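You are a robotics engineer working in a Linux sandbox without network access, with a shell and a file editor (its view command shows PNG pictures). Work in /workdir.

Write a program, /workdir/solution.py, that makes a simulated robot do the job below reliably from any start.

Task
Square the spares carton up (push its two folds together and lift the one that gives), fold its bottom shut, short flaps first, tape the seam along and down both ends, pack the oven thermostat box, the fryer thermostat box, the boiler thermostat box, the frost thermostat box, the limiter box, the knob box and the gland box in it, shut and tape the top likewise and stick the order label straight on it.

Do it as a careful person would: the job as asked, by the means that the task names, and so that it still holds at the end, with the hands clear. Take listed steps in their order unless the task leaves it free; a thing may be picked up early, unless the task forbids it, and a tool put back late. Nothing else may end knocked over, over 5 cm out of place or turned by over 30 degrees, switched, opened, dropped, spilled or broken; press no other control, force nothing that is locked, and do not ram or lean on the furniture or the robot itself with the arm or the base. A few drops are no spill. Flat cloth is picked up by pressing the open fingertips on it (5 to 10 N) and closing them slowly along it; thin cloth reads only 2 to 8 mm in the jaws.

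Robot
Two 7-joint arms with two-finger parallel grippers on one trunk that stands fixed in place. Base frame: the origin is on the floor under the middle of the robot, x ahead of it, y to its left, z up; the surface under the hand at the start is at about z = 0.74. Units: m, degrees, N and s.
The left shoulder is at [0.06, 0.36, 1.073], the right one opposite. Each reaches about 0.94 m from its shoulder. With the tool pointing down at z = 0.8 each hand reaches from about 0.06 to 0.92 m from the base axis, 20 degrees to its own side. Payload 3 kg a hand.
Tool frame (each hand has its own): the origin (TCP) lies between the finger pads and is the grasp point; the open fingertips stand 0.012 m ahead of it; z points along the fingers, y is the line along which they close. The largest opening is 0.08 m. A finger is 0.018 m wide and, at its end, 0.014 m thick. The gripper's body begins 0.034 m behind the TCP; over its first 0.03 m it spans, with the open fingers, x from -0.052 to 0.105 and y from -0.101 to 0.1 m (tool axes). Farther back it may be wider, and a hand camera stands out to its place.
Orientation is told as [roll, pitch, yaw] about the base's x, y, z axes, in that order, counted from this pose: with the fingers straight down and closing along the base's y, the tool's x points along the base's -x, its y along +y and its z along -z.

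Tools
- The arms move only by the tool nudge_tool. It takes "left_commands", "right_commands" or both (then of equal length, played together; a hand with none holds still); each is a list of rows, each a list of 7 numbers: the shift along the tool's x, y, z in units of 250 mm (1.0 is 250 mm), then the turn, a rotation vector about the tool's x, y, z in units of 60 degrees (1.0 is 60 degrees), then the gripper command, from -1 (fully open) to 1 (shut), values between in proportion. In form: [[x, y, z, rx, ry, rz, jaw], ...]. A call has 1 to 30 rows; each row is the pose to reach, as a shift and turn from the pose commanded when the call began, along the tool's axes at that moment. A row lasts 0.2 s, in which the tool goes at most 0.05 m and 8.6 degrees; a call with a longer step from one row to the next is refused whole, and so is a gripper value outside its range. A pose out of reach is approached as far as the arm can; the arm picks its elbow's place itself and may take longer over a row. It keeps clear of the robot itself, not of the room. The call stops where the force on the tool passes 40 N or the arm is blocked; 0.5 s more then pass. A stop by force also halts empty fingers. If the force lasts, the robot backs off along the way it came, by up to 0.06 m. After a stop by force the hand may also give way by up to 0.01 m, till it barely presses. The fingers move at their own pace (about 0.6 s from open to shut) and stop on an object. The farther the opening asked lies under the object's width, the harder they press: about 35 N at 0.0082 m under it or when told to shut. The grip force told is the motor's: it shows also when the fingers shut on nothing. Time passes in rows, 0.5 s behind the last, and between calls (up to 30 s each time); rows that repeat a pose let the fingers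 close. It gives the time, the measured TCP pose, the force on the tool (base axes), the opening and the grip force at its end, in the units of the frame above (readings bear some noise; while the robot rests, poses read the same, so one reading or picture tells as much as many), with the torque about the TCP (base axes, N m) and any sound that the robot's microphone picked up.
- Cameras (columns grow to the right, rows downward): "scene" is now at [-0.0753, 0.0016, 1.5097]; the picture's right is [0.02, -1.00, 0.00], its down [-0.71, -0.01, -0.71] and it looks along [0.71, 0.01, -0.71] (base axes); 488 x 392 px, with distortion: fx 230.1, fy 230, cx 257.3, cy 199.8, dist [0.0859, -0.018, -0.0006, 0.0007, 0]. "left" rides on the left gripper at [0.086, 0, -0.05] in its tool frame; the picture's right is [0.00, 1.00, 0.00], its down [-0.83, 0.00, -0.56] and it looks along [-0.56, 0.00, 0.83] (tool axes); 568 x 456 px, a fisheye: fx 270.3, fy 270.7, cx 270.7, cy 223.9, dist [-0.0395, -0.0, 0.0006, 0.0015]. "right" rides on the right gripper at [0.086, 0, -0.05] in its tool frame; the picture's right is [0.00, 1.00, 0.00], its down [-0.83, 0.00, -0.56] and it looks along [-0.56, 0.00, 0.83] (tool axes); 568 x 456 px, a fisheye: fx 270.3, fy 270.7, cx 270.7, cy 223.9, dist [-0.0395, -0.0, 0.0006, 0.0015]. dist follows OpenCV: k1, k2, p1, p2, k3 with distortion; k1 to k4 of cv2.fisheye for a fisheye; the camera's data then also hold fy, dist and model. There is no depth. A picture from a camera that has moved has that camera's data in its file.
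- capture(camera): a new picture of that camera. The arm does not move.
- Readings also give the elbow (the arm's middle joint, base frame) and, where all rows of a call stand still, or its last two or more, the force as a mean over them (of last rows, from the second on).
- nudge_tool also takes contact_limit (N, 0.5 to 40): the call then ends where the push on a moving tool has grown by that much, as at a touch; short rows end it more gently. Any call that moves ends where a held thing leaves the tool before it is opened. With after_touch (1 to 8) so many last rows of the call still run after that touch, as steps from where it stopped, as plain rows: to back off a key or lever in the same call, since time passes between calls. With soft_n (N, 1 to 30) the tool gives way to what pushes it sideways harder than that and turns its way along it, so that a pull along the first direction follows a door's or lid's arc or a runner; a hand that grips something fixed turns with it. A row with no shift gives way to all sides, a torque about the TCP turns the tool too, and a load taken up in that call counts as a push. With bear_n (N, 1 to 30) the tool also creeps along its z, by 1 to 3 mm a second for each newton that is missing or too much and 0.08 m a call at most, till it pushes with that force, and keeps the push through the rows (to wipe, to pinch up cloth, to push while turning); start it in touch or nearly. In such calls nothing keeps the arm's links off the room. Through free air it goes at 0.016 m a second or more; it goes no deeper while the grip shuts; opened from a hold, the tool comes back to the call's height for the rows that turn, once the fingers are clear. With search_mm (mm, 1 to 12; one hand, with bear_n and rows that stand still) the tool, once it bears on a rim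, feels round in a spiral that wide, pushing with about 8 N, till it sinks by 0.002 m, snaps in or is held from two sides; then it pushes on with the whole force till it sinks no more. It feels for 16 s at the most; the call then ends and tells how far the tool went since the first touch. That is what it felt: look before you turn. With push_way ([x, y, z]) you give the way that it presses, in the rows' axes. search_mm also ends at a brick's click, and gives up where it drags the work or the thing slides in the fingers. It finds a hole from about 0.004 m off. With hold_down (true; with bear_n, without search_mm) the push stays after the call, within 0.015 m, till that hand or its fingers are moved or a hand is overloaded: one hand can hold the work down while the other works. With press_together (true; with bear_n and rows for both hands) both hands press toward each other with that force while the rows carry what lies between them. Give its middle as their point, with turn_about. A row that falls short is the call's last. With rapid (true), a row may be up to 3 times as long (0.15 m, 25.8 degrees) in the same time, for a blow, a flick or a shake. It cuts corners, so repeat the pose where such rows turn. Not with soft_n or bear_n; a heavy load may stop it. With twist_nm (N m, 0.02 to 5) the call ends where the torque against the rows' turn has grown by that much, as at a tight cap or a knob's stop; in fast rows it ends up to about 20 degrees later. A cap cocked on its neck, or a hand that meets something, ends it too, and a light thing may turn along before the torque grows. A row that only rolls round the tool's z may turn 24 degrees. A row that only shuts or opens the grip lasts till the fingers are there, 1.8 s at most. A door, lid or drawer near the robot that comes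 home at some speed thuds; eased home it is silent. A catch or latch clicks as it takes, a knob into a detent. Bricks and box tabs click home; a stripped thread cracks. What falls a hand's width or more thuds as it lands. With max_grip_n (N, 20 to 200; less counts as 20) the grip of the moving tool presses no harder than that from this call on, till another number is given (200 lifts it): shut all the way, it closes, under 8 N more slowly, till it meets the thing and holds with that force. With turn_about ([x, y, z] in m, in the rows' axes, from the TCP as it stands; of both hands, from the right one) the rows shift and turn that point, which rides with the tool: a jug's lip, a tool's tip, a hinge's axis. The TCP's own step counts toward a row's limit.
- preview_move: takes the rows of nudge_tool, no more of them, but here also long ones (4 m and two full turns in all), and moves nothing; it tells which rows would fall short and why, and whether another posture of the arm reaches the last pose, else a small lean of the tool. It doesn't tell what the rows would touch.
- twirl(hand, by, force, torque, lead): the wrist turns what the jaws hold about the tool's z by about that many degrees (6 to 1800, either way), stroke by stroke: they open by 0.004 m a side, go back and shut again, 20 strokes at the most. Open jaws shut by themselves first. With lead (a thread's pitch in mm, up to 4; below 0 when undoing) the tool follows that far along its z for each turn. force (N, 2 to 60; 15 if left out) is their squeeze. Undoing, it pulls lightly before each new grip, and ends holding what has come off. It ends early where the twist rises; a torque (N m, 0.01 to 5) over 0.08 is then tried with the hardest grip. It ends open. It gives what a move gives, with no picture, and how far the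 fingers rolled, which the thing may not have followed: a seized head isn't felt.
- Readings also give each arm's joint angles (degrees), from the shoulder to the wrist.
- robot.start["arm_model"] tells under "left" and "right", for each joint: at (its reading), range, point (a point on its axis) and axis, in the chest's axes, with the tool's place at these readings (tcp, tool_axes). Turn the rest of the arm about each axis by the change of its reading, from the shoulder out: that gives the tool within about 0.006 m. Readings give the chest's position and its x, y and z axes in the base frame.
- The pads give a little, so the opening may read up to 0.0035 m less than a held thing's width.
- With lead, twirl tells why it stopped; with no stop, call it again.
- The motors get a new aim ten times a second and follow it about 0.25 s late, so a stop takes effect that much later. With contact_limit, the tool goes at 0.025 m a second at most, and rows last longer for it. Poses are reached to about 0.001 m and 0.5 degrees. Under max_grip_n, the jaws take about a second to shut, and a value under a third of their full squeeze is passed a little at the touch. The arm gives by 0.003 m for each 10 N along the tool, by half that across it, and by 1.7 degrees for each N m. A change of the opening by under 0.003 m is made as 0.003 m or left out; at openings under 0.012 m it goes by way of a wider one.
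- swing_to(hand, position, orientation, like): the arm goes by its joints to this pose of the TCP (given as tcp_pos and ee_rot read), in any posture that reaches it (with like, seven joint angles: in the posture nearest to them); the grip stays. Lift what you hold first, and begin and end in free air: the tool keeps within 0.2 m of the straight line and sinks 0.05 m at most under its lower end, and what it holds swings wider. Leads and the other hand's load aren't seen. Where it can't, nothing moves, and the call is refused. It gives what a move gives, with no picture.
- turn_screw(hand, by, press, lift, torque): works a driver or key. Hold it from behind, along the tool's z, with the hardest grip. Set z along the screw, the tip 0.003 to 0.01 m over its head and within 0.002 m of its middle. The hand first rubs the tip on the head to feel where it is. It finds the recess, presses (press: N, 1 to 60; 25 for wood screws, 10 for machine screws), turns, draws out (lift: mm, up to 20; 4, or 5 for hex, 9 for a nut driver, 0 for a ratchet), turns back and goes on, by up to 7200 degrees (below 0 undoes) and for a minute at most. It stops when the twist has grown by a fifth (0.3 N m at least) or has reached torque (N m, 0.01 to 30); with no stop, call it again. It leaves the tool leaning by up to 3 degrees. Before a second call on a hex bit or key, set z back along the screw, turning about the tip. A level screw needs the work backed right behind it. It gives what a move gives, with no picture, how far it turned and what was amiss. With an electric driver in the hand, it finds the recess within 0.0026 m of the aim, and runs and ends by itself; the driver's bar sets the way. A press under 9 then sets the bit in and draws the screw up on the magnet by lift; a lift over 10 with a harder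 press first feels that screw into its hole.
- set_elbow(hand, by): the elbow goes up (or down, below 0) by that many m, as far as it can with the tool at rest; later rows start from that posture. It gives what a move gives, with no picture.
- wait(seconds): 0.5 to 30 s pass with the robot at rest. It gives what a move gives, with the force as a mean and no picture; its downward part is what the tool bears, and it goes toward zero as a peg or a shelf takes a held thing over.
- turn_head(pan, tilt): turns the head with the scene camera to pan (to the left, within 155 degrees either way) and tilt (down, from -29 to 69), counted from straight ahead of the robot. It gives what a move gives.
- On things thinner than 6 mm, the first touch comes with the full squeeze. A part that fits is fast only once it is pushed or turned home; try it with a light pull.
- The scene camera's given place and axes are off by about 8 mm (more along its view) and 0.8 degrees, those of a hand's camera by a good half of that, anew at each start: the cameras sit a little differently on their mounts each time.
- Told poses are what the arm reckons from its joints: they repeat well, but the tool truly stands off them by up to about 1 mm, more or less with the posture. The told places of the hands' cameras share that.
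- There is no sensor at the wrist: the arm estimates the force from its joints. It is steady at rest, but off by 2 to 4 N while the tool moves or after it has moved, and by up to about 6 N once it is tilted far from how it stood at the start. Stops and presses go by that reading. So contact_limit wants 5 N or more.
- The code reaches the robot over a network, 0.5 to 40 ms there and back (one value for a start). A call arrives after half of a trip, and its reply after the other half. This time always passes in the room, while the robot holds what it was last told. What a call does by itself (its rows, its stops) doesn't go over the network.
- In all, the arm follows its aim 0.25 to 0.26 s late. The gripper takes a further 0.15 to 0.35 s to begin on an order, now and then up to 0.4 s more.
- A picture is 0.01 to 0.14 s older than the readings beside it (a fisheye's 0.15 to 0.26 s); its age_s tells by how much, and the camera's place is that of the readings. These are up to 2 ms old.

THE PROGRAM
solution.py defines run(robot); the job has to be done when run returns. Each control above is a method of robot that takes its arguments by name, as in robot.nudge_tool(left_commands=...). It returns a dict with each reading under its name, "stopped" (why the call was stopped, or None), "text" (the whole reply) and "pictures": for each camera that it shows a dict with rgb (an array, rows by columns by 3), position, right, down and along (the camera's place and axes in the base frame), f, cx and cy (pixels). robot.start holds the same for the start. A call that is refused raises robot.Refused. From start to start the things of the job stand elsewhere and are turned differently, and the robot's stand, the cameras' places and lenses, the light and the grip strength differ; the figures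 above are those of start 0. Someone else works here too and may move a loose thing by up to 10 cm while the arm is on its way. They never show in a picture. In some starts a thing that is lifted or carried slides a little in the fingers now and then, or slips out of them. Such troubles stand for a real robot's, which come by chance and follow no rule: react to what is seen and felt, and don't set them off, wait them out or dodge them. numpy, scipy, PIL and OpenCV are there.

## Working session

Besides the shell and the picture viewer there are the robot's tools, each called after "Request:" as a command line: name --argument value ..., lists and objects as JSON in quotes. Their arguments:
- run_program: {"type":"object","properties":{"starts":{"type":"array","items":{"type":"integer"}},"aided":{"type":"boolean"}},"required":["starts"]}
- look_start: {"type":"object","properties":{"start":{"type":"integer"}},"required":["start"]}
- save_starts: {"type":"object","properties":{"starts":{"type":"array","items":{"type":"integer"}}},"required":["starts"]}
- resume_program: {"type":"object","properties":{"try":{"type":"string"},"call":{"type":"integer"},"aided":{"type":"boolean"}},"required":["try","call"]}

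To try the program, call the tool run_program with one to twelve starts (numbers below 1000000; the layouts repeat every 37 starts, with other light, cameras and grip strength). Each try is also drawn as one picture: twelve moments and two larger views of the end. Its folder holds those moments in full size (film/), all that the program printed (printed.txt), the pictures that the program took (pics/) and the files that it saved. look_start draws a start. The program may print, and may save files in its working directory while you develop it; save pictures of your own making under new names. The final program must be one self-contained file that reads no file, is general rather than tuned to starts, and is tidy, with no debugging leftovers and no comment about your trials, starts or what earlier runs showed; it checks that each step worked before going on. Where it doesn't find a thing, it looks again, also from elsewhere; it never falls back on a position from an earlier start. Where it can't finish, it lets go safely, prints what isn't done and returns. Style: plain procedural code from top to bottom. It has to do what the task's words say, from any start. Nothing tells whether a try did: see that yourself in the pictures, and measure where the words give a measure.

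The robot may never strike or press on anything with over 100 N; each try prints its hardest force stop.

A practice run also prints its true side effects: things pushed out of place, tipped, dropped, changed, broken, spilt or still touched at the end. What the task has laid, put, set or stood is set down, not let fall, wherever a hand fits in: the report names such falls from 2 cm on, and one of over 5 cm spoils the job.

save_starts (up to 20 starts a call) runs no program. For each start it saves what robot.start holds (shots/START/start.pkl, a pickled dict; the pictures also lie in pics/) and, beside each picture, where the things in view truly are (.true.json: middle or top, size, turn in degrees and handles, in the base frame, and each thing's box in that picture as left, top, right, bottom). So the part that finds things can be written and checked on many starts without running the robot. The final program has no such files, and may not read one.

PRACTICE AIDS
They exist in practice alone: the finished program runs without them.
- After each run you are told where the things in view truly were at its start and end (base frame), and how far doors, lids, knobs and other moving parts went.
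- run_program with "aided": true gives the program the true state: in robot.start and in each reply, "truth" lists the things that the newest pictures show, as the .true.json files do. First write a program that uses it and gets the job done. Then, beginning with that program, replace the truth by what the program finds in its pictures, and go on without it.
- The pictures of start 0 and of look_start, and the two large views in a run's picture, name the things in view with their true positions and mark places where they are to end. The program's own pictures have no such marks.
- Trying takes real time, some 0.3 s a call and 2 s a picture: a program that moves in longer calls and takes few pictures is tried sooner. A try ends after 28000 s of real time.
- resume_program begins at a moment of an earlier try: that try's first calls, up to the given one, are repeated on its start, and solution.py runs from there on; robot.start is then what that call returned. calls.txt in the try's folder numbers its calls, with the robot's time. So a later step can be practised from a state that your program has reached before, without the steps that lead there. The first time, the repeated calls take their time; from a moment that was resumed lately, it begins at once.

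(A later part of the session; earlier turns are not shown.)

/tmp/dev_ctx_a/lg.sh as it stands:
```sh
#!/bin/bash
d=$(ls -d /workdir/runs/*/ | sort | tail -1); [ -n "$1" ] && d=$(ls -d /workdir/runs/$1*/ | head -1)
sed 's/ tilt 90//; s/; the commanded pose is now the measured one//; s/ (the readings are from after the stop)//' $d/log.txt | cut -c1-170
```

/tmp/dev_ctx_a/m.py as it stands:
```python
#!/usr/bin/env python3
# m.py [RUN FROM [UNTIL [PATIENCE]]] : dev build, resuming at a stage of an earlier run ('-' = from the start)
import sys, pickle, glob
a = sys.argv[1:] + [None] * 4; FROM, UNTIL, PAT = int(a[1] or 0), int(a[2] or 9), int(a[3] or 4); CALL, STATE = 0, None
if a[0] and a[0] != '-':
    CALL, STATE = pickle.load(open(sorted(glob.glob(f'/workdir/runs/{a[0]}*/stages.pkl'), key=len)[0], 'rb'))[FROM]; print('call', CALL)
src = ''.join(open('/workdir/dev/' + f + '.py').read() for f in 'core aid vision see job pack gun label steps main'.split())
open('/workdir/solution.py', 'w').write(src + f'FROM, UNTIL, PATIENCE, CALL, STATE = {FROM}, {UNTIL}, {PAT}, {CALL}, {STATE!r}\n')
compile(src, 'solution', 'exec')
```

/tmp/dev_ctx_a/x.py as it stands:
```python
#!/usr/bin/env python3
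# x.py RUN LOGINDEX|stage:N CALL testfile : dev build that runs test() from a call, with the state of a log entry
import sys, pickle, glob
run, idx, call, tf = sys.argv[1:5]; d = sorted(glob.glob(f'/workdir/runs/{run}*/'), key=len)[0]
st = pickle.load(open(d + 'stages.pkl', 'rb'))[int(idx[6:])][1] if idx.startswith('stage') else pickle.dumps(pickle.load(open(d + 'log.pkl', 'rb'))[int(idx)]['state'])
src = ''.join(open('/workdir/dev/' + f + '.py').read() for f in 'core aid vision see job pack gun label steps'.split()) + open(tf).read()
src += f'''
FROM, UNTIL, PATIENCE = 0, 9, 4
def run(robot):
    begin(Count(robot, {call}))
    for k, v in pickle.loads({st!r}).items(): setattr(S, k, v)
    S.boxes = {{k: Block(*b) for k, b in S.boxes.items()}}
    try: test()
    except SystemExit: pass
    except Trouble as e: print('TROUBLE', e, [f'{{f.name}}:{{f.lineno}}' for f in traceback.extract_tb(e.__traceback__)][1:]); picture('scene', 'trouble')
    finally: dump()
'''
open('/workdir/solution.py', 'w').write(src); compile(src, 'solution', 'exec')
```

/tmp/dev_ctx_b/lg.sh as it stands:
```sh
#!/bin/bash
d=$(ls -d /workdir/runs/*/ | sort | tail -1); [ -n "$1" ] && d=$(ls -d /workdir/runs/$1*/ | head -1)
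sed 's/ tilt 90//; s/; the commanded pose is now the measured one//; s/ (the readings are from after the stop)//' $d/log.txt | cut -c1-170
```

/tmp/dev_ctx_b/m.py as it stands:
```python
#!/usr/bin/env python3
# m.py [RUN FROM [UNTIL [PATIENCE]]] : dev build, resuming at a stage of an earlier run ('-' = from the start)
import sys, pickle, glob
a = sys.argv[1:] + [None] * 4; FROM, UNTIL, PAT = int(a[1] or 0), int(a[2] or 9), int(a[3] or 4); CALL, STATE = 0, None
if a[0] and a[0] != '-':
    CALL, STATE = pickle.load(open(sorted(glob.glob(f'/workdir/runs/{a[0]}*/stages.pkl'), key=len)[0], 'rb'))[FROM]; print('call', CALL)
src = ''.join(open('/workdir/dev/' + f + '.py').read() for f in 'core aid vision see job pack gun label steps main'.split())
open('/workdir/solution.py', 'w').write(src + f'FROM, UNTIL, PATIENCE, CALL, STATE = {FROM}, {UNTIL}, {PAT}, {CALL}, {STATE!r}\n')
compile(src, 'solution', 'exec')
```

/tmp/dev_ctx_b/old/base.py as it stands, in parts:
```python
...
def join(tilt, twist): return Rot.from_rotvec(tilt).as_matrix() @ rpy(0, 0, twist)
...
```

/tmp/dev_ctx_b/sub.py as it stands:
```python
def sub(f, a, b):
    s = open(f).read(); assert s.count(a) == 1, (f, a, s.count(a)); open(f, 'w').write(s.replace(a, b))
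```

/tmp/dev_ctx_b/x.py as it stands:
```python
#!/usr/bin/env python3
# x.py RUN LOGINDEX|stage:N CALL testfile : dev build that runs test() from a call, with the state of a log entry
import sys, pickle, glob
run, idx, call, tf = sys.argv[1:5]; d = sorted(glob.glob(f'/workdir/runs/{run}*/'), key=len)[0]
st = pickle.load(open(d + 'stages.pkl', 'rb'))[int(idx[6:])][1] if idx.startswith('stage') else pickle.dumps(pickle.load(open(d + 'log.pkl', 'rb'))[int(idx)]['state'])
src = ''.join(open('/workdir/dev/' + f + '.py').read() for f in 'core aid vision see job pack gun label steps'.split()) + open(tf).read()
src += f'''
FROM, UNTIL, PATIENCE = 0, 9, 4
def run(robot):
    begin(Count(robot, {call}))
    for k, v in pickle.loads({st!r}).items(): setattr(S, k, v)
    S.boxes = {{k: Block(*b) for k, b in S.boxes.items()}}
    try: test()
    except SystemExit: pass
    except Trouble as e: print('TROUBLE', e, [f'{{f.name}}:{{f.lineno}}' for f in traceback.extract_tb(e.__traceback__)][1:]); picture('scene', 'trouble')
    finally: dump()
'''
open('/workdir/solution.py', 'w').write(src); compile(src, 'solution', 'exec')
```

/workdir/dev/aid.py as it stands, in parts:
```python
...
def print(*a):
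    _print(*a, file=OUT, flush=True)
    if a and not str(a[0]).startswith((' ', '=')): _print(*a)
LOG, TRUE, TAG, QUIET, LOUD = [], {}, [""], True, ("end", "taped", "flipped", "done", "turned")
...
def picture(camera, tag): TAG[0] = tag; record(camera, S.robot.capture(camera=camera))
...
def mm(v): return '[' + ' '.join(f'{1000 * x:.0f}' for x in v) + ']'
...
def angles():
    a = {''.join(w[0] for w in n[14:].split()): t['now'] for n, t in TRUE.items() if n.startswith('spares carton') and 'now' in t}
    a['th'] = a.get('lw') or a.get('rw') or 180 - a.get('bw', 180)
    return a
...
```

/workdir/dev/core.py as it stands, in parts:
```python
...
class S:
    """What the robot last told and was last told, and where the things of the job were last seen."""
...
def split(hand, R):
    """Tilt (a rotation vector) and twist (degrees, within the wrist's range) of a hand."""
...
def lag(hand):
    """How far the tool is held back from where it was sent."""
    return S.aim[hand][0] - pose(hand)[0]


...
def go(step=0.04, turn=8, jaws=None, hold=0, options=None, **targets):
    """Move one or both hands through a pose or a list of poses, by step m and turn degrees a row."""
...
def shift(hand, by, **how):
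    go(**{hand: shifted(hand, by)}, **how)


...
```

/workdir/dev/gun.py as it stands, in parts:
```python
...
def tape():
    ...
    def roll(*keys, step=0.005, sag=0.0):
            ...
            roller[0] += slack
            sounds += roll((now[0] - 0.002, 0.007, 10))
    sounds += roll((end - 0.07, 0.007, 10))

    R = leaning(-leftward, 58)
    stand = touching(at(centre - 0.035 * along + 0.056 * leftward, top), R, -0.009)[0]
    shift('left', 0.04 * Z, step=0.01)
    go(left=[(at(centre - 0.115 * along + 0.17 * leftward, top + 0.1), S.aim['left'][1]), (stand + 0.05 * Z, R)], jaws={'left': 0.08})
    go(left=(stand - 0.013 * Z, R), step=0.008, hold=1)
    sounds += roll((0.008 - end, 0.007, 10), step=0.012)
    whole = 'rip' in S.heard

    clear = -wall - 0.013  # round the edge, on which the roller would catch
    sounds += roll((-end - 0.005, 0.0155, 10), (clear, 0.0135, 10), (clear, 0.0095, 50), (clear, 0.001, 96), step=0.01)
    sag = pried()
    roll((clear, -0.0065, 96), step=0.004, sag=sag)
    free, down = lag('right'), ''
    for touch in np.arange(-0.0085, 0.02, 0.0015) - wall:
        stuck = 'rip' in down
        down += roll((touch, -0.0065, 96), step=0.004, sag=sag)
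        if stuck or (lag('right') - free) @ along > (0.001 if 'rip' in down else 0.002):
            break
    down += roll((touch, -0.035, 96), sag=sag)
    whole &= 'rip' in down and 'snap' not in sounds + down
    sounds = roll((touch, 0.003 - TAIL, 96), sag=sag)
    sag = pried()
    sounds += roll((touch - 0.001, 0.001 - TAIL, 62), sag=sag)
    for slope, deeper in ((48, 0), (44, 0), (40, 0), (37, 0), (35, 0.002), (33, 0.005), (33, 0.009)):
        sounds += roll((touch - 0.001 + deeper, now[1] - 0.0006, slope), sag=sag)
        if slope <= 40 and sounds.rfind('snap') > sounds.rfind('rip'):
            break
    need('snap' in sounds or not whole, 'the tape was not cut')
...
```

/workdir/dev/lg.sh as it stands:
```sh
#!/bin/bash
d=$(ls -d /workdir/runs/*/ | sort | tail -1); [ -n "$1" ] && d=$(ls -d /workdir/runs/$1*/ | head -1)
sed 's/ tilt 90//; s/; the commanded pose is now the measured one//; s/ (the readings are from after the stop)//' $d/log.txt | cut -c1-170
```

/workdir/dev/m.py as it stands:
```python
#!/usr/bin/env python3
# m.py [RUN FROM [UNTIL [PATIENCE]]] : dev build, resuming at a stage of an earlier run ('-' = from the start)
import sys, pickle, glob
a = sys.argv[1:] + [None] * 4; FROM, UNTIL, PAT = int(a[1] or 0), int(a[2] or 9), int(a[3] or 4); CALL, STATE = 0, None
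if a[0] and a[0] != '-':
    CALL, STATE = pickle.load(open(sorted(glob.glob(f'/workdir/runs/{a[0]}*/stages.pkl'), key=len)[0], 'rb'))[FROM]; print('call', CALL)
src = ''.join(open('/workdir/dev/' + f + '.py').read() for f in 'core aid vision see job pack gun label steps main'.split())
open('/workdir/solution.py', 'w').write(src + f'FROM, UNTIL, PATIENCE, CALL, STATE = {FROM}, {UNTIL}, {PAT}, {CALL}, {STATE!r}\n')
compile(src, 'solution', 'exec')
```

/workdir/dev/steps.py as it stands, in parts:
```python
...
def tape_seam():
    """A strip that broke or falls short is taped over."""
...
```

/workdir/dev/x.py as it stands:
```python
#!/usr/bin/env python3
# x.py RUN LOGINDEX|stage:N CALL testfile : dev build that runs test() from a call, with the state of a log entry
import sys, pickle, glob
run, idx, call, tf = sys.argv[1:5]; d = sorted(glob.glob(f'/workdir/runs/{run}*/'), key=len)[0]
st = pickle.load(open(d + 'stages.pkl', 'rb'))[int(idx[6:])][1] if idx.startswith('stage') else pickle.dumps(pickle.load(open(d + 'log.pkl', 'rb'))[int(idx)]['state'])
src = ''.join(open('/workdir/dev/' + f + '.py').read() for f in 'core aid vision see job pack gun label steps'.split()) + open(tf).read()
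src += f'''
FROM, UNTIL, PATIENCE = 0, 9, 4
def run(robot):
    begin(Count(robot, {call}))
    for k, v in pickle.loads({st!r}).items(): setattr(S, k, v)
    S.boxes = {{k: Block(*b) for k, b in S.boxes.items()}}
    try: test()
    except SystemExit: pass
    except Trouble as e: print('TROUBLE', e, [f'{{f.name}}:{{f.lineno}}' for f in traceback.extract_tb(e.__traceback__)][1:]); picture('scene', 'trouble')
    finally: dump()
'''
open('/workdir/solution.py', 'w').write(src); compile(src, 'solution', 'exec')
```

```bash
cd /workdir/dev; cat > t2.py <<'E'
def show(tag):
    TRUE.clear(); picture('scene', tag); a = angles(); c = TRUE.get('spares carton inside', {})
    print(tag, 'F', np.round(S.reply['left_ft_force']), np.round(S.reply['right_ft_force']), mm(lag('left')), mm(lag('right')), mm(c.get('top', [])), c.get('yaw'), {k: round(v) for k, v in a.items() if k.endswith('tf')}, S.heard); S.heard = ''
def test():
    S.jaw['right'] = 0
    p, R = S.aim['right']; S.aim['right'] = p - 0.005 * Z, R
    show('start')
    for k in range(7):
        shift('right', -0.024 * X, step=0.012, hold=0); show(f'roll {k}')
E
./x.py 126_start403 stage:3 169 t2.py
```

```text
(no output)
```

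Request:
resume_program --try "125_start403" --call 169 --aided true

```text
start 403: the program ran to its end; ended at 346 s after 15 calls; force stops 0; side effects: sp carton back bottom is still touched; sp gun is still touched; picture: runs/131_start403/film.png
truly, at the start (base frame, m): oven thermostat box middle [0.521, 0.363, 0.76], turned -75.0 degrees; spares carton inside top [0.524, 0.087, 0.828], turned -89.0 degrees; fryer thermostat box middle [0.882, 0.452, 0.76], turned 143.0 degrees; boiler thermostat box middle [0.811, 0.293, 0.76], turned 160.0 degrees; frost thermostat box middle [0.699, 0.479, 0.76], turned 98.0 degrees; limiter box middle [0.649, 0.561, 0.758], turned 55.0 degrees; knob box middle [0.709, 0.3, 0.761], turned -1.0 degrees; gland box middle [0.784, 0.107, 0.755], turned -94.0 degrees; order label middle [0.615, -0.428, 0.815], turned -88.0 degrees; spares carton back bottom flap middle [0.477, -0.084, 0.752], turned to 0.0 degrees (shut 90.0, open 0.0); spares carton left bottom flap middle [0.478, 0.122, 0.749], turned to 0.0 degrees (shut 90.0, open 0.0); spares carton back wall middle [0.571, -0.082, 0.752], turned to 178.0 degrees (shut 90.0, open 0.0); spares carton front bottom flap middle [0.475, 0.086, 0.742], turned to 0.0 degrees (shut 90.0, open 0.0); spares carton left wall middle [0.568, 0.123, 0.749], turned to 2.0 degrees (shut 90.0, open 0.0); spares carton back top flap middle [0.665, -0.081, 0.752], turned to 0.0 degrees (shut 90.0, open 0.0); spares carton left top flap middle [0.658, 0.124, 0.749], turned to 0.0 degrees (shut 90.0, open 0.0)
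truly, at the end (base frame, m): spares carton middle [0.632, -0.024, 0.875], turned 0.0 degrees; oven thermostat box middle [0.521, 0.363, 0.76], turned -75.0 degrees; spares carton inside top [0.633, 0.063, 0.918], turned 0.0 degrees; fryer thermostat box middle [0.815, 0.411, 0.76], turned 0.0 degrees; boiler thermostat box middle [0.811, 0.293, 0.76], turned 160.0 degrees; frost thermostat box middle [0.699, 0.479, 0.76], turned 98.0 degrees; limiter box middle [0.649, 0.561, 0.758], turned 55.0 degrees; knob box middle [0.709, 0.3, 0.761], turned -1.0 degrees; gland box middle [0.555, 0.478, 0.755], turned -180.0 degrees; order label middle [0.615, -0.428, 0.815], turned -88.0 degrees; spares carton back bottom flap middle [0.633, 0.107, 0.923], turned to 90.3 degrees (shut 90.0, open 0.0); spares carton left bottom flap middle [0.554, 0.064, 0.92], turned to 90.0 degrees (shut 90.0, open 0.0); red tape gun middle [0.546, 0.038, 1.086], turned -6.0 degrees; spares carton back wall middle [0.634, 0.15, 0.873], turned to 90.1 degrees (shut 90.0, open 0.0); spares carton front bottom flap middle [0.633, 0.02, 0.924], turned to 90.3 degrees (shut 90.0, open 0.0); spares carton left wall middle [0.511, 0.064, 0.874], turned to 89.9 degrees (shut 90.0, open 0.0)
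truly, parts that move: spares carton back bottom flap turns from 90 (shut) to 0 (open) degrees: 0 at the start, 0 to 90.3 on the way, 90.3 at the end; spares carton left bottom flap turns from 90 (shut) to 0 (open) degrees: 0 at the start, 0 to 90 on the way, 90 at the end; spares carton back wall turns from 90 (shut) to 0 (open) degrees: 178 at the start, 90.1 to 178 on the way, 90.1 at the end; spares carton front bottom flap turns from 90 (shut) to 0 (open) degrees: 0 at the start, 0 to 90.3 on the way, 90.3 at the end; spares carton left wall turns from 90 (shut) to 0 (open) degrees: 2 at the start, 2 to 89.9 on the way, 89.9 at the end; spares carton back top flap turns from 90 (shut) to 0 (open) degrees: 0 at the start, 0 to 0 on the way, 0 at the end; spares carton left top flap turns from 90 (shut) to 0 (open) degrees: 0 at the start, 0 to 0 on the way, 0 at the end; spares carton right bottom flap turns from 90 (shut) to 0 (open) degrees: 90 at the start, 90 to 90 on the way, 90 at the end
start F [ 0.  0. 32.] [1. 3. 4.] [0 0 0] [0 0 -5] [633 43 921] 0.0 {} 
roll 0 F [ 1.  0. 28.] [3. 4. 4.] [0 -0 1] [-0 0 -4] [633 56 920] 0.0 {} 
roll 1 F [ 1.  0. 25.] [2. 4. 4.] [1 -0 2] [-1 1 -3] [633 60 919] 0.0 {} 
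roll 2 F [ 1. -1. 24.] [2. 3. 2.] [1 -0 3] [-1 1 -3] [633 61 919] 0.0 {} 
roll 3 F [ 0. -1. 22.] [2. 3. 3.] [1 -1 3] [-0 1 -3] [633 62 918] 0.0 {} 
roll 4 F [ 1. -1. 22.] [3. 4. 4.] [1 -0 3] [-0 1 -2] [633 63 918] 0.0 {} heard: snap
roll 5 F [ 1. -1. 22.] [3. 3. 3.] [1 -0 3] [-2 1 -2] [633 63 918] 0.0 {} 
roll 6 F [ 1. -1. 22.] [4. 2. 4.] [1 -0 3] [-1 1 -2] [633 63 918] 0.0 {}
```

```bash
cd /workdir/dev; cat > tp2.py <<'E'
import sys, re, glob
for run in sys.argv[1:]:
    for f in sorted(glob.glob(f'/workdir/runs/{run}_*/log.txt')):
        out, rows, c0, force = [], [], None, None
        for l in open(f):
            m = re.match(r'\s+carton \[(-?\d+) (-?\d+)\]', l)
            if m:
                c = int(m[1]), int(m[2])
                if rows and done: out[-1] += f' d{c[0] - c0[0]},{c[1] - c0[1]}'; rows = []
                c0 = c
            if 'force' in l and l.split()[0] == 'force': force, rows, done = round(float(l.split()[1])), [], False
            m = re.match(r'\s+\[\s*(-?\d+)\.\s+(-?\d+)\.\] \[\s*(\d+)\.\s+(\d+)\.\] (\S+) \[(.*?)\] (.*?)\|', l)
            if m: rows.append((int(m[1]), int(m[2]), int(m[3]), m[7]))
            if l.strip().startswith('whole') or 'not cut' in l:
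                touch = [r[0] for r in rows if r[1] == -35]; last = [r for r in rows if r[1] < -50 and -160 < r[0] < 0]
                snaps = ''.join(f'{r[2]}@{r[1]} ' for r in rows if 'snap' in r[3]); done = True
                out.append(f'F{force} t{touch[0] if touch else ""} n{len(last)} snap {snaps}{"" if "True" in l else l.strip()}')
        print(f.split('/')[-2], ' | '.join(out))
E
python3 tp2.py 122 124
```

```text
122_start311 F21 t-134 n4 snap 40@-53  d0,1 | F21 t-134 n4 snap 62@-51 40@-53  d0,0
122_start312 F38 t-134 n4 snap 40@-53  d0,0 | F38 t-134 n4 snap 48@-52 44@-52 40@-53  d0,0
122_start313 F21 t-134 n4 snap 40@-53  d0,1 | F21 t-134 n4 snap 62@-51 40@-53  d0,0
122_start314 F28 t-136 n4 snap 40@-53  d-1,1 | F28 t-136 n4 snap 3@-52 3@-8 62@-51 48@-52 40@-53  d-1,0
122_start315 F38 t-133 n4 snap 40@-53  d0,0 | F36 t-133 n4 snap 62@-51 48@-52 40@-53  d0,1
122_start316 F30 t-133 n4 snap 40@-53  d0,2 | F30 t-134 n4 snap 3@-52 3@-8 62@-51 48@-52 44@-52 40@-53  d-1,0
122_start317 F24 t-136 n4 snap 40@-53  d-1,0 | F25 t-134 n4 snap 3@-52 3@-8 40@-53  d0,0
122_start318 F26 t-134 n4 snap 40@-53  d0,0 | F26 t-136 n4 snap 62@-51 40@-53  d0,0
122_start319 F38 t-134 n4 snap 40@-53  d-1,0 | F38 t-133 n4 snap 62@-51 40@-53  d1,0
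122_start320 F38 t-134 n4 snap 40@-53  d0,0
122_start321 F35 t-133 n4 snap 40@-53  d-1,1 | F36 t-133 n4 snap 40@-53  d0,-1
122_start322 
124_start323 F20 t-134 n4 snap 40@-53  d0,-1 | F20 t-144 n8 snap 3@-8 62@-51  d0,0
124_start324 F25 t-134 n4 snap 40@-53  d-1,-1 | F25 t-133 n4 snap 40@-53  d0,0
124_start325 F31 t-134 n4 snap 40@-53  d0,-1 | F31 t-136 n4 snap 3@-52 3@-8 62@-51 44@-52 40@-53  d0,0
124_start326 F32 t-133 n4 snap 40@-53  d0,0 | F32 t-134 n4 snap 3@-52 3@-8 62@-51 48@-52 44@-52 40@-53  d0,0
124_start327 F25 t-133 n4 snap 40@-53  d-1,0 | F26 t-134 n4 snap 62@-51 40@-53  d0,-1
124_start328 F22 t-144 n8 snap tape_seam: the tape was not cut d15,2 | F22 t-133 n4 snap 40@-53  d1,-1 | F22 t-144 n8 snap 3@-8 62@-51  d0,1
124_start329 F30 t-134 n4 snap 40@-53  d0,1 | F30 t-134 n4 snap 48@-52 44@-52 40@-53  d0,0
124_start330 F30 t-134 n4 snap 40@-53  d0,0 | F29 t-133 n4 snap 3@-8 62@-51 40@-53  d0,0
124_start331 F28 t-136 n4 snap 40@-53  d0,0 | F28 t-134 n4 snap 44@-52 40@-53  d0,0
124_start332 F30 t-134 n4 snap 40@-53  d-1,0 | F29 t-133 n4 snap 62@-51 40@-53  d0,0
124_start333 F40 t-133 n4 snap 40@-53  d-1,1 | F40 t-134 n4 snap 44@-52 40@-53  d0,0
124_start334 F28 t-134 n4 snap 40@-53  d0,0 | F28 t-134 n4 snap 62@-51 48@-52 44@-52 40@-53  d-1,0
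```

```bash
cat > /workdir/solution.py <<'E'
def run(robot):
    s = robot.start
    print({k: s[k] for k in s if k.endswith(('tcp_pos', 'ft_force'))})
E
```

```text
(no output)
```

Request:
resume_program --try "125_start403" --call 138

```text
start 403: the program ran to its end; ended at 270 s after 0 calls; force stops 0; side effects: none; picture: runs/132_start403/film.png
truly, at the start (base frame, m): oven thermostat box middle [0.521, 0.363, 0.76], turned -75.0 degrees; spares carton inside top [0.524, 0.087, 0.828], turned -89.0 degrees; fryer thermostat box middle [0.882, 0.452, 0.76], turned 143.0 degrees; boiler thermostat box middle [0.811, 0.293, 0.76], turned 160.0 degrees; frost thermostat box middle [0.699, 0.479, 0.76], turned 98.0 degrees; limiter box middle [0.649, 0.561, 0.758], turned 55.0 degrees; knob box middle [0.709, 0.3, 0.761], turned -1.0 degrees; gland box middle [0.784, 0.107, 0.755], turned -94.0 degrees; order label middle [0.615, -0.428, 0.815], turned -88.0 degrees; spares carton back bottom flap middle [0.477, -0.084, 0.752], turned to 0.0 degrees (shut 90.0, open 0.0); spares carton left bottom flap middle [0.478, 0.122, 0.749], turned to 0.0 degrees (shut 90.0, open 0.0); spares carton back wall middle [0.571, -0.082, 0.752], turned to 178.0 degrees (shut 90.0, open 0.0); spares carton front bottom flap middle [0.475, 0.086, 0.742], turned to 0.0 degrees (shut 90.0, open 0.0); spares carton left wall middle [0.568, 0.123, 0.749], turned to 2.0 degrees (shut 90.0, open 0.0); spares carton back top flap middle [0.665, -0.081, 0.752], turned to 0.0 degrees (shut 90.0, open 0.0); spares carton left top flap middle [0.658, 0.124, 0.749], turned to 0.0 degrees (shut 90.0, open 0.0)
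truly, at the end (base frame, m): spares carton middle [0.633, -0.046, 0.876], turned 0.0 degrees; oven thermostat box middle [0.521, 0.363, 0.76], turned -75.0 degrees; spares carton inside top [0.633, 0.041, 0.921], turned 0.0 degrees; fryer thermostat box middle [0.815, 0.411, 0.76], turned 0.0 degrees; boiler thermostat box middle [0.811, 0.293, 0.76], turned 160.0 degrees; frost thermostat box middle [0.699, 0.479, 0.76], turned 98.0 degrees; limiter box middle [0.649, 0.561, 0.758], turned 55.0 degrees; knob box middle [0.709, 0.3, 0.761], turned -1.0 degrees; gland box middle [0.555, 0.478, 0.755], turned -180.0 degrees; order label middle [0.615, -0.428, 0.815], turned -88.0 degrees; red tape gun middle [0.705, -0.253, 0.769], turned 0.0 degrees; label feeder middle [0.641, -0.427, 0.777], turned -88.0 degrees; spares carton back wall middle [0.633, 0.128, 0.876], turned to 90.1 degrees (shut 90.0, open 0.0); spares carton front bottom flap middle [0.633, -0.017, 0.96], turned to 41.3 degrees (shut 90.0, open 0.0); spares carton back bottom flap middle [0.633, 0.099, 0.959], turned to 42.8 degrees (shut 90.0, open 0.0); spares carton front top flap middle [0.633, -0.045, 0.783], turned to 0.9 degrees (shut 90.0, open 0.0)
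truly, parts that move: spares carton back bottom flap turns from 90 (shut) to 0 (open) degrees: 0 at the start, 0 to 90.3 on the way, 42.8 at the end; spares carton left bottom flap turns from 90 (shut) to 0 (open) degrees: 0 at the start, 0 to 99.5 on the way, 86.6 at the end; spares carton back wall turns from 90 (shut) to 0 (open) degrees: 178 at the start, 45 to 178 on the way, 90.1 at the end; spares carton front bottom flap turns from 90 (shut) to 0 (open) degrees: 0 at the start, 0 to 90.3 on the way, 41.3 at the end; spares carton left wall turns from 90 (shut) to 0 (open) degrees: 2 at the start, 2 to 135 on the way, 89.9 at the end; spares carton back top flap turns from 90 (shut) to 0 (open) degrees: 0 at the start, -0.2 to 5.6 on the way, 4 at the end; spares carton left top flap turns from 90 (shut) to 0 (open) degrees: 0 at the start, 0 to 0 on the way, 0 at the end; spares carton front top flap turns from 90 (shut) to 0 (open) degrees: 0 at the start, -10.5 to 0.9 on the way, 0.9 at the end
{'left_tcp_pos': [0.6347, 0.3716, 0.9995], 'left_ft_force': [0.1, -0.4, 0.2], 'right_tcp_pos': [0.6348, -0.2886, 1.0003], 'right_ft_force': [1.0, 3.0, -0.7]}
```

```bash
cd /workdir/dev; mkdir -p old/125; cp core.py vision.py see.py job.py pack.py gun.py label.py steps.py old/125/; PYTHONPATH=. python3 - <<'E'
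from sub import sub
import inspect; print(inspect.getsource(sub))
E
grep -n "askew > 6" job.py
```

```text
def sub(f, a, b):
    s = open(f).read(); assert s.count(a) == 1, (f, a, s.count(a)); open(f, 'w').write(s.replace(a, b))

251:        elif askew > 6 or off > 0.025:
```

```bash
cd /workdir/dev; PYTHONPATH=. python3 - <<'E'
from sub import sub
sub('job.py', "elif askew > 6 or off > 0.025:", "elif askew > 6 or off > (0.025 if seam else 0.01):  # the tape gun only just reaches round the far end")
sub('gun.py', "    go(left=(stand - 0.013 * Z, R), step=0.008, hold=1)\n", "    go(left=(stand - 0.008 * Z, R), step=0.008, hold=1)  # no harder, or the empty carton sways on its open flaps\n")
sub('gun.py', """    down += roll((touch, -0.035, 96), sag=sag)
""", """    early = 0.002 - wall - touch
    if early > 0.004:  # the gun has crept out of the jaws by that much
        roller[0] -= early
        now[0] = touch = touch + early
    down += roll((touch, -0.035, 96), sag=sag)
""")
E
cat > t2.py <<'E'
def test():
    tape_seam()
E
./x.py 126_start403 stage:3 135 t2.py
```

```text
(no output)
```

Request:
resume_program --try "125_start403" --call 135 --aided true

```text
start 403: the program ran to its end; ended at 416 s after 78 calls; force stops 0; side effects: none; picture: runs/133_start403/film.png
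truly, at the start (base frame, m): oven thermostat box middle [0.521, 0.363, 0.76], turned -75.0 degrees; spares carton inside top [0.524, 0.087, 0.828], turned -89.0 degrees; fryer thermostat box middle [0.882, 0.452, 0.76], turned 143.0 degrees; boiler thermostat box middle [0.811, 0.293, 0.76], turned 160.0 degrees; frost thermostat box middle [0.699, 0.479, 0.76], turned 98.0 degrees; limiter box middle [0.649, 0.561, 0.758], turned 55.0 degrees; knob box middle [0.709, 0.3, 0.761], turned -1.0 degrees; gland box middle [0.784, 0.107, 0.755], turned -94.0 degrees; order label middle [0.615, -0.428, 0.815], turned -88.0 degrees; spares carton back bottom flap middle [0.477, -0.084, 0.752], turned to 0.0 degrees (shut 90.0, open 0.0); spares carton left bottom flap middle [0.478, 0.122, 0.749], turned to 0.0 degrees (shut 90.0, open 0.0); spares carton back wall middle [0.571, -0.082, 0.752], turned to 178.0 degrees (shut 90.0, open 0.0); spares carton front bottom flap middle [0.475, 0.086, 0.742], turned to 0.0 degrees (shut 90.0, open 0.0); spares carton left wall middle [0.568, 0.123, 0.749], turned to 2.0 degrees (shut 90.0, open 0.0); spares carton back top flap middle [0.665, -0.081, 0.752], turned to 0.0 degrees (shut 90.0, open 0.0); spares carton left top flap middle [0.658, 0.124, 0.749], turned to 0.0 degrees (shut 90.0, open 0.0)
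truly, at the end (base frame, m): spares carton middle [0.633, -0.046, 0.876], turned 0.0 degrees; oven thermostat box middle [0.521, 0.363, 0.76], turned -75.0 degrees; spares carton inside top [0.633, 0.041, 0.921], turned 0.0 degrees; fryer thermostat box middle [0.815, 0.411, 0.76], turned 0.0 degrees; boiler thermostat box middle [0.811, 0.293, 0.76], turned 160.0 degrees; frost thermostat box middle [0.699, 0.479, 0.76], turned 98.0 degrees; limiter box middle [0.649, 0.561, 0.758], turned 55.0 degrees; knob box middle [0.709, 0.3, 0.761], turned -1.0 degrees; gland box middle [0.555, 0.478, 0.755], turned -180.0 degrees; order label middle [0.615, -0.428, 0.815], turned -88.0 degrees; spares carton left bottom flap middle [0.554, 0.042, 0.923], turned to 90.0 degrees (shut 90.0, open 0.0); spares carton left wall middle [0.511, 0.042, 0.876], turned to 89.9 degrees (shut 90.0, open 0.0); spares carton back bottom flap middle [0.633, 0.085, 0.927], turned to 90.3 degrees (shut 90.0, open 0.0); spares carton back wall middle [0.633, 0.128, 0.876], turned to 90.1 degrees (shut 90.0, open 0.0); spares carton front bottom flap middle [0.633, -0.002, 0.927], turned to 90.2 degrees (shut 90.0, open 0.0); spares carton left top flap middle [0.511, 0.042, 0.786], turned to 0.0 degrees (shut 90.0, open 0.0)
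truly, parts that move: spares carton back bottom flap turns from 90 (shut) to 0 (open) degrees: 0 at the start, 0 to 90.3 on the way, 90.3 at the end; spares carton left bottom flap turns from 90 (shut) to 0 (open) degrees: 0 at the start, 0 to 99.5 on the way, 90 at the end; spares carton back wall turns from 90 (shut) to 0 (open) degrees: 178 at the start, 45 to 178 on the way, 90.1 at the end; spares carton front bottom flap turns from 90 (shut) to 0 (open) degrees: 0 at the start, 0 to 90.3 on the way, 90.2 at the end; spares carton left wall turns from 90 (shut) to 0 (open) degrees: 2 at the start, 2 to 135 on the way, 89.9 at the end; spares carton back top flap turns from 90 (shut) to 0 (open) degrees: 0 at the start, -0.2 to 5.6 on the way, 4 at the end; spares carton left top flap turns from 90 (shut) to 0 (open) degrees: 0 at the start, 0 to 0 on the way, 0 at the end; spares carton front top flap turns from 90 (shut) to 0 (open) degrees: 0 at the start, -10.5 to 0.9 on the way, -0.5 at the end
```

```bash
cd /workdir/dev; ./lg.sh 133_start403 | cut -c1-100 | grep -v "96\.  0.*  |"
```

```text
   carton [-2 -2] -0.2 sk0 0.84 err [-0 -2] -0.2
   gun [665 -269] 0.2 1.00 err [2 1] 0.2
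   aside 0.01
   gun gripped [-40 17 -0] 0.0 0 0.022
   force 36.1
   settle right (array([12., 53., 11., 48., 65., 66., 84.]), array([19., 52., -4., 48., 77., 70., 82
   [154. -52.] [3. 0.] 0.022 [-0.5  0.5 -0.8]  | 17 54 1 54 76 67 74
   slide [2 1] 0.75
   gun start [-40 17 -0] -12.0 89 0.022
   [154. -52.] [3. 0.] 0.022 [ 0.3 -0.  -0.6]  | 17 54 1 54 76 67 74
   [119. -52.] [3. 0.] 0.0224 [-2.7  1.2 -0.7] rip | 17 45 2 70 79 63 66
   [116.  -8.] [3. 0.] 0.0228 [-2.5  1.6 -0.9] rip | 17 42 2 69 77 64 70
   [112.   7.] [10.  0.] 0.022 [ 0.5 -0.  -5.3] rip | 20 34 1 79 80 61 63
   [54.  7.] [10.  0.] 0.022 [ 0.9  0.6 -5.1] rip, rip | 20 23 2 95 83 58 57
   [-116.    7.] [10.  0.] 0.022 [ 0.4  0.9 -4.8] rip, rip, rip | 23 -2 7 127 94 52 48
   [-136.   -6.] [96.  0.] 0.022 [ 0.3  0.6 -0.1] rip | 21 7 26 163 156 80 -94
   [-134.  -35.] [96.  0.] 0.022 [1.8 0.3 0.6] rip | 21 14 24 161 153 84 -98
   [-134.  -49.] [96.  0.] 0.022 [1.6 0.7 0.2] rip | 21 18 24 160 152 86 -100
   [-136.  -51.] [62.  0.] 0.022 [ 0.8  0.2 -0.2]  | 20 -8 26 157 148 56 -44
   [-136.  -52.] [48.  0.] 0.022 [ 0.4 -0.  -0.6]  | 20 -10 24 151 135 49 -20
   [-136.  -52.] [44.  0.] 0.022 [ 0.5 -0.4 -0.1]  | 20 -10 23 150 132 48 -14
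   [-136.  -53.] [40.  0.] 0.022 [ 0.9  0.5 -0.5] snap | 20 -9 22 148 127 48 -6
   [-184.  -53.] [40.  0.] 0.022 [-0.   0.  -0.1]  | 23 -16 24 154 134 47 -8
   [-169.   30.] [8. 0.] 0.022 [-0.3  0.4 -0.3]  | 19 -9 14 133 95 52 52
   taped F [1 -1 -1] [2 3 -5] lag [-0 0 0] [-1 0 -0] th=90 lbf=90 fbf=90 bbf=90 [633 -46 876] 0.0
   whole True
   gun back [-42 17 -0] 0.0 1 0.022
   gun [664 -257] 0.1 1.00 None
   carton [-2 -2] -0.3 sk0 0.83 err [0 -2] -0.3
   seam (-0.11, 0) 1.0 0.76/0.52 0.82/0.52
   seam (0.124, -0.012) 1.0 0.81/0.62
   seam (-0.124, -0.012) 1.0 0.87/0.53
```

```bash
cd /workdir/dev; ./m.py - 0 9 4
```

```text
(no output)
```

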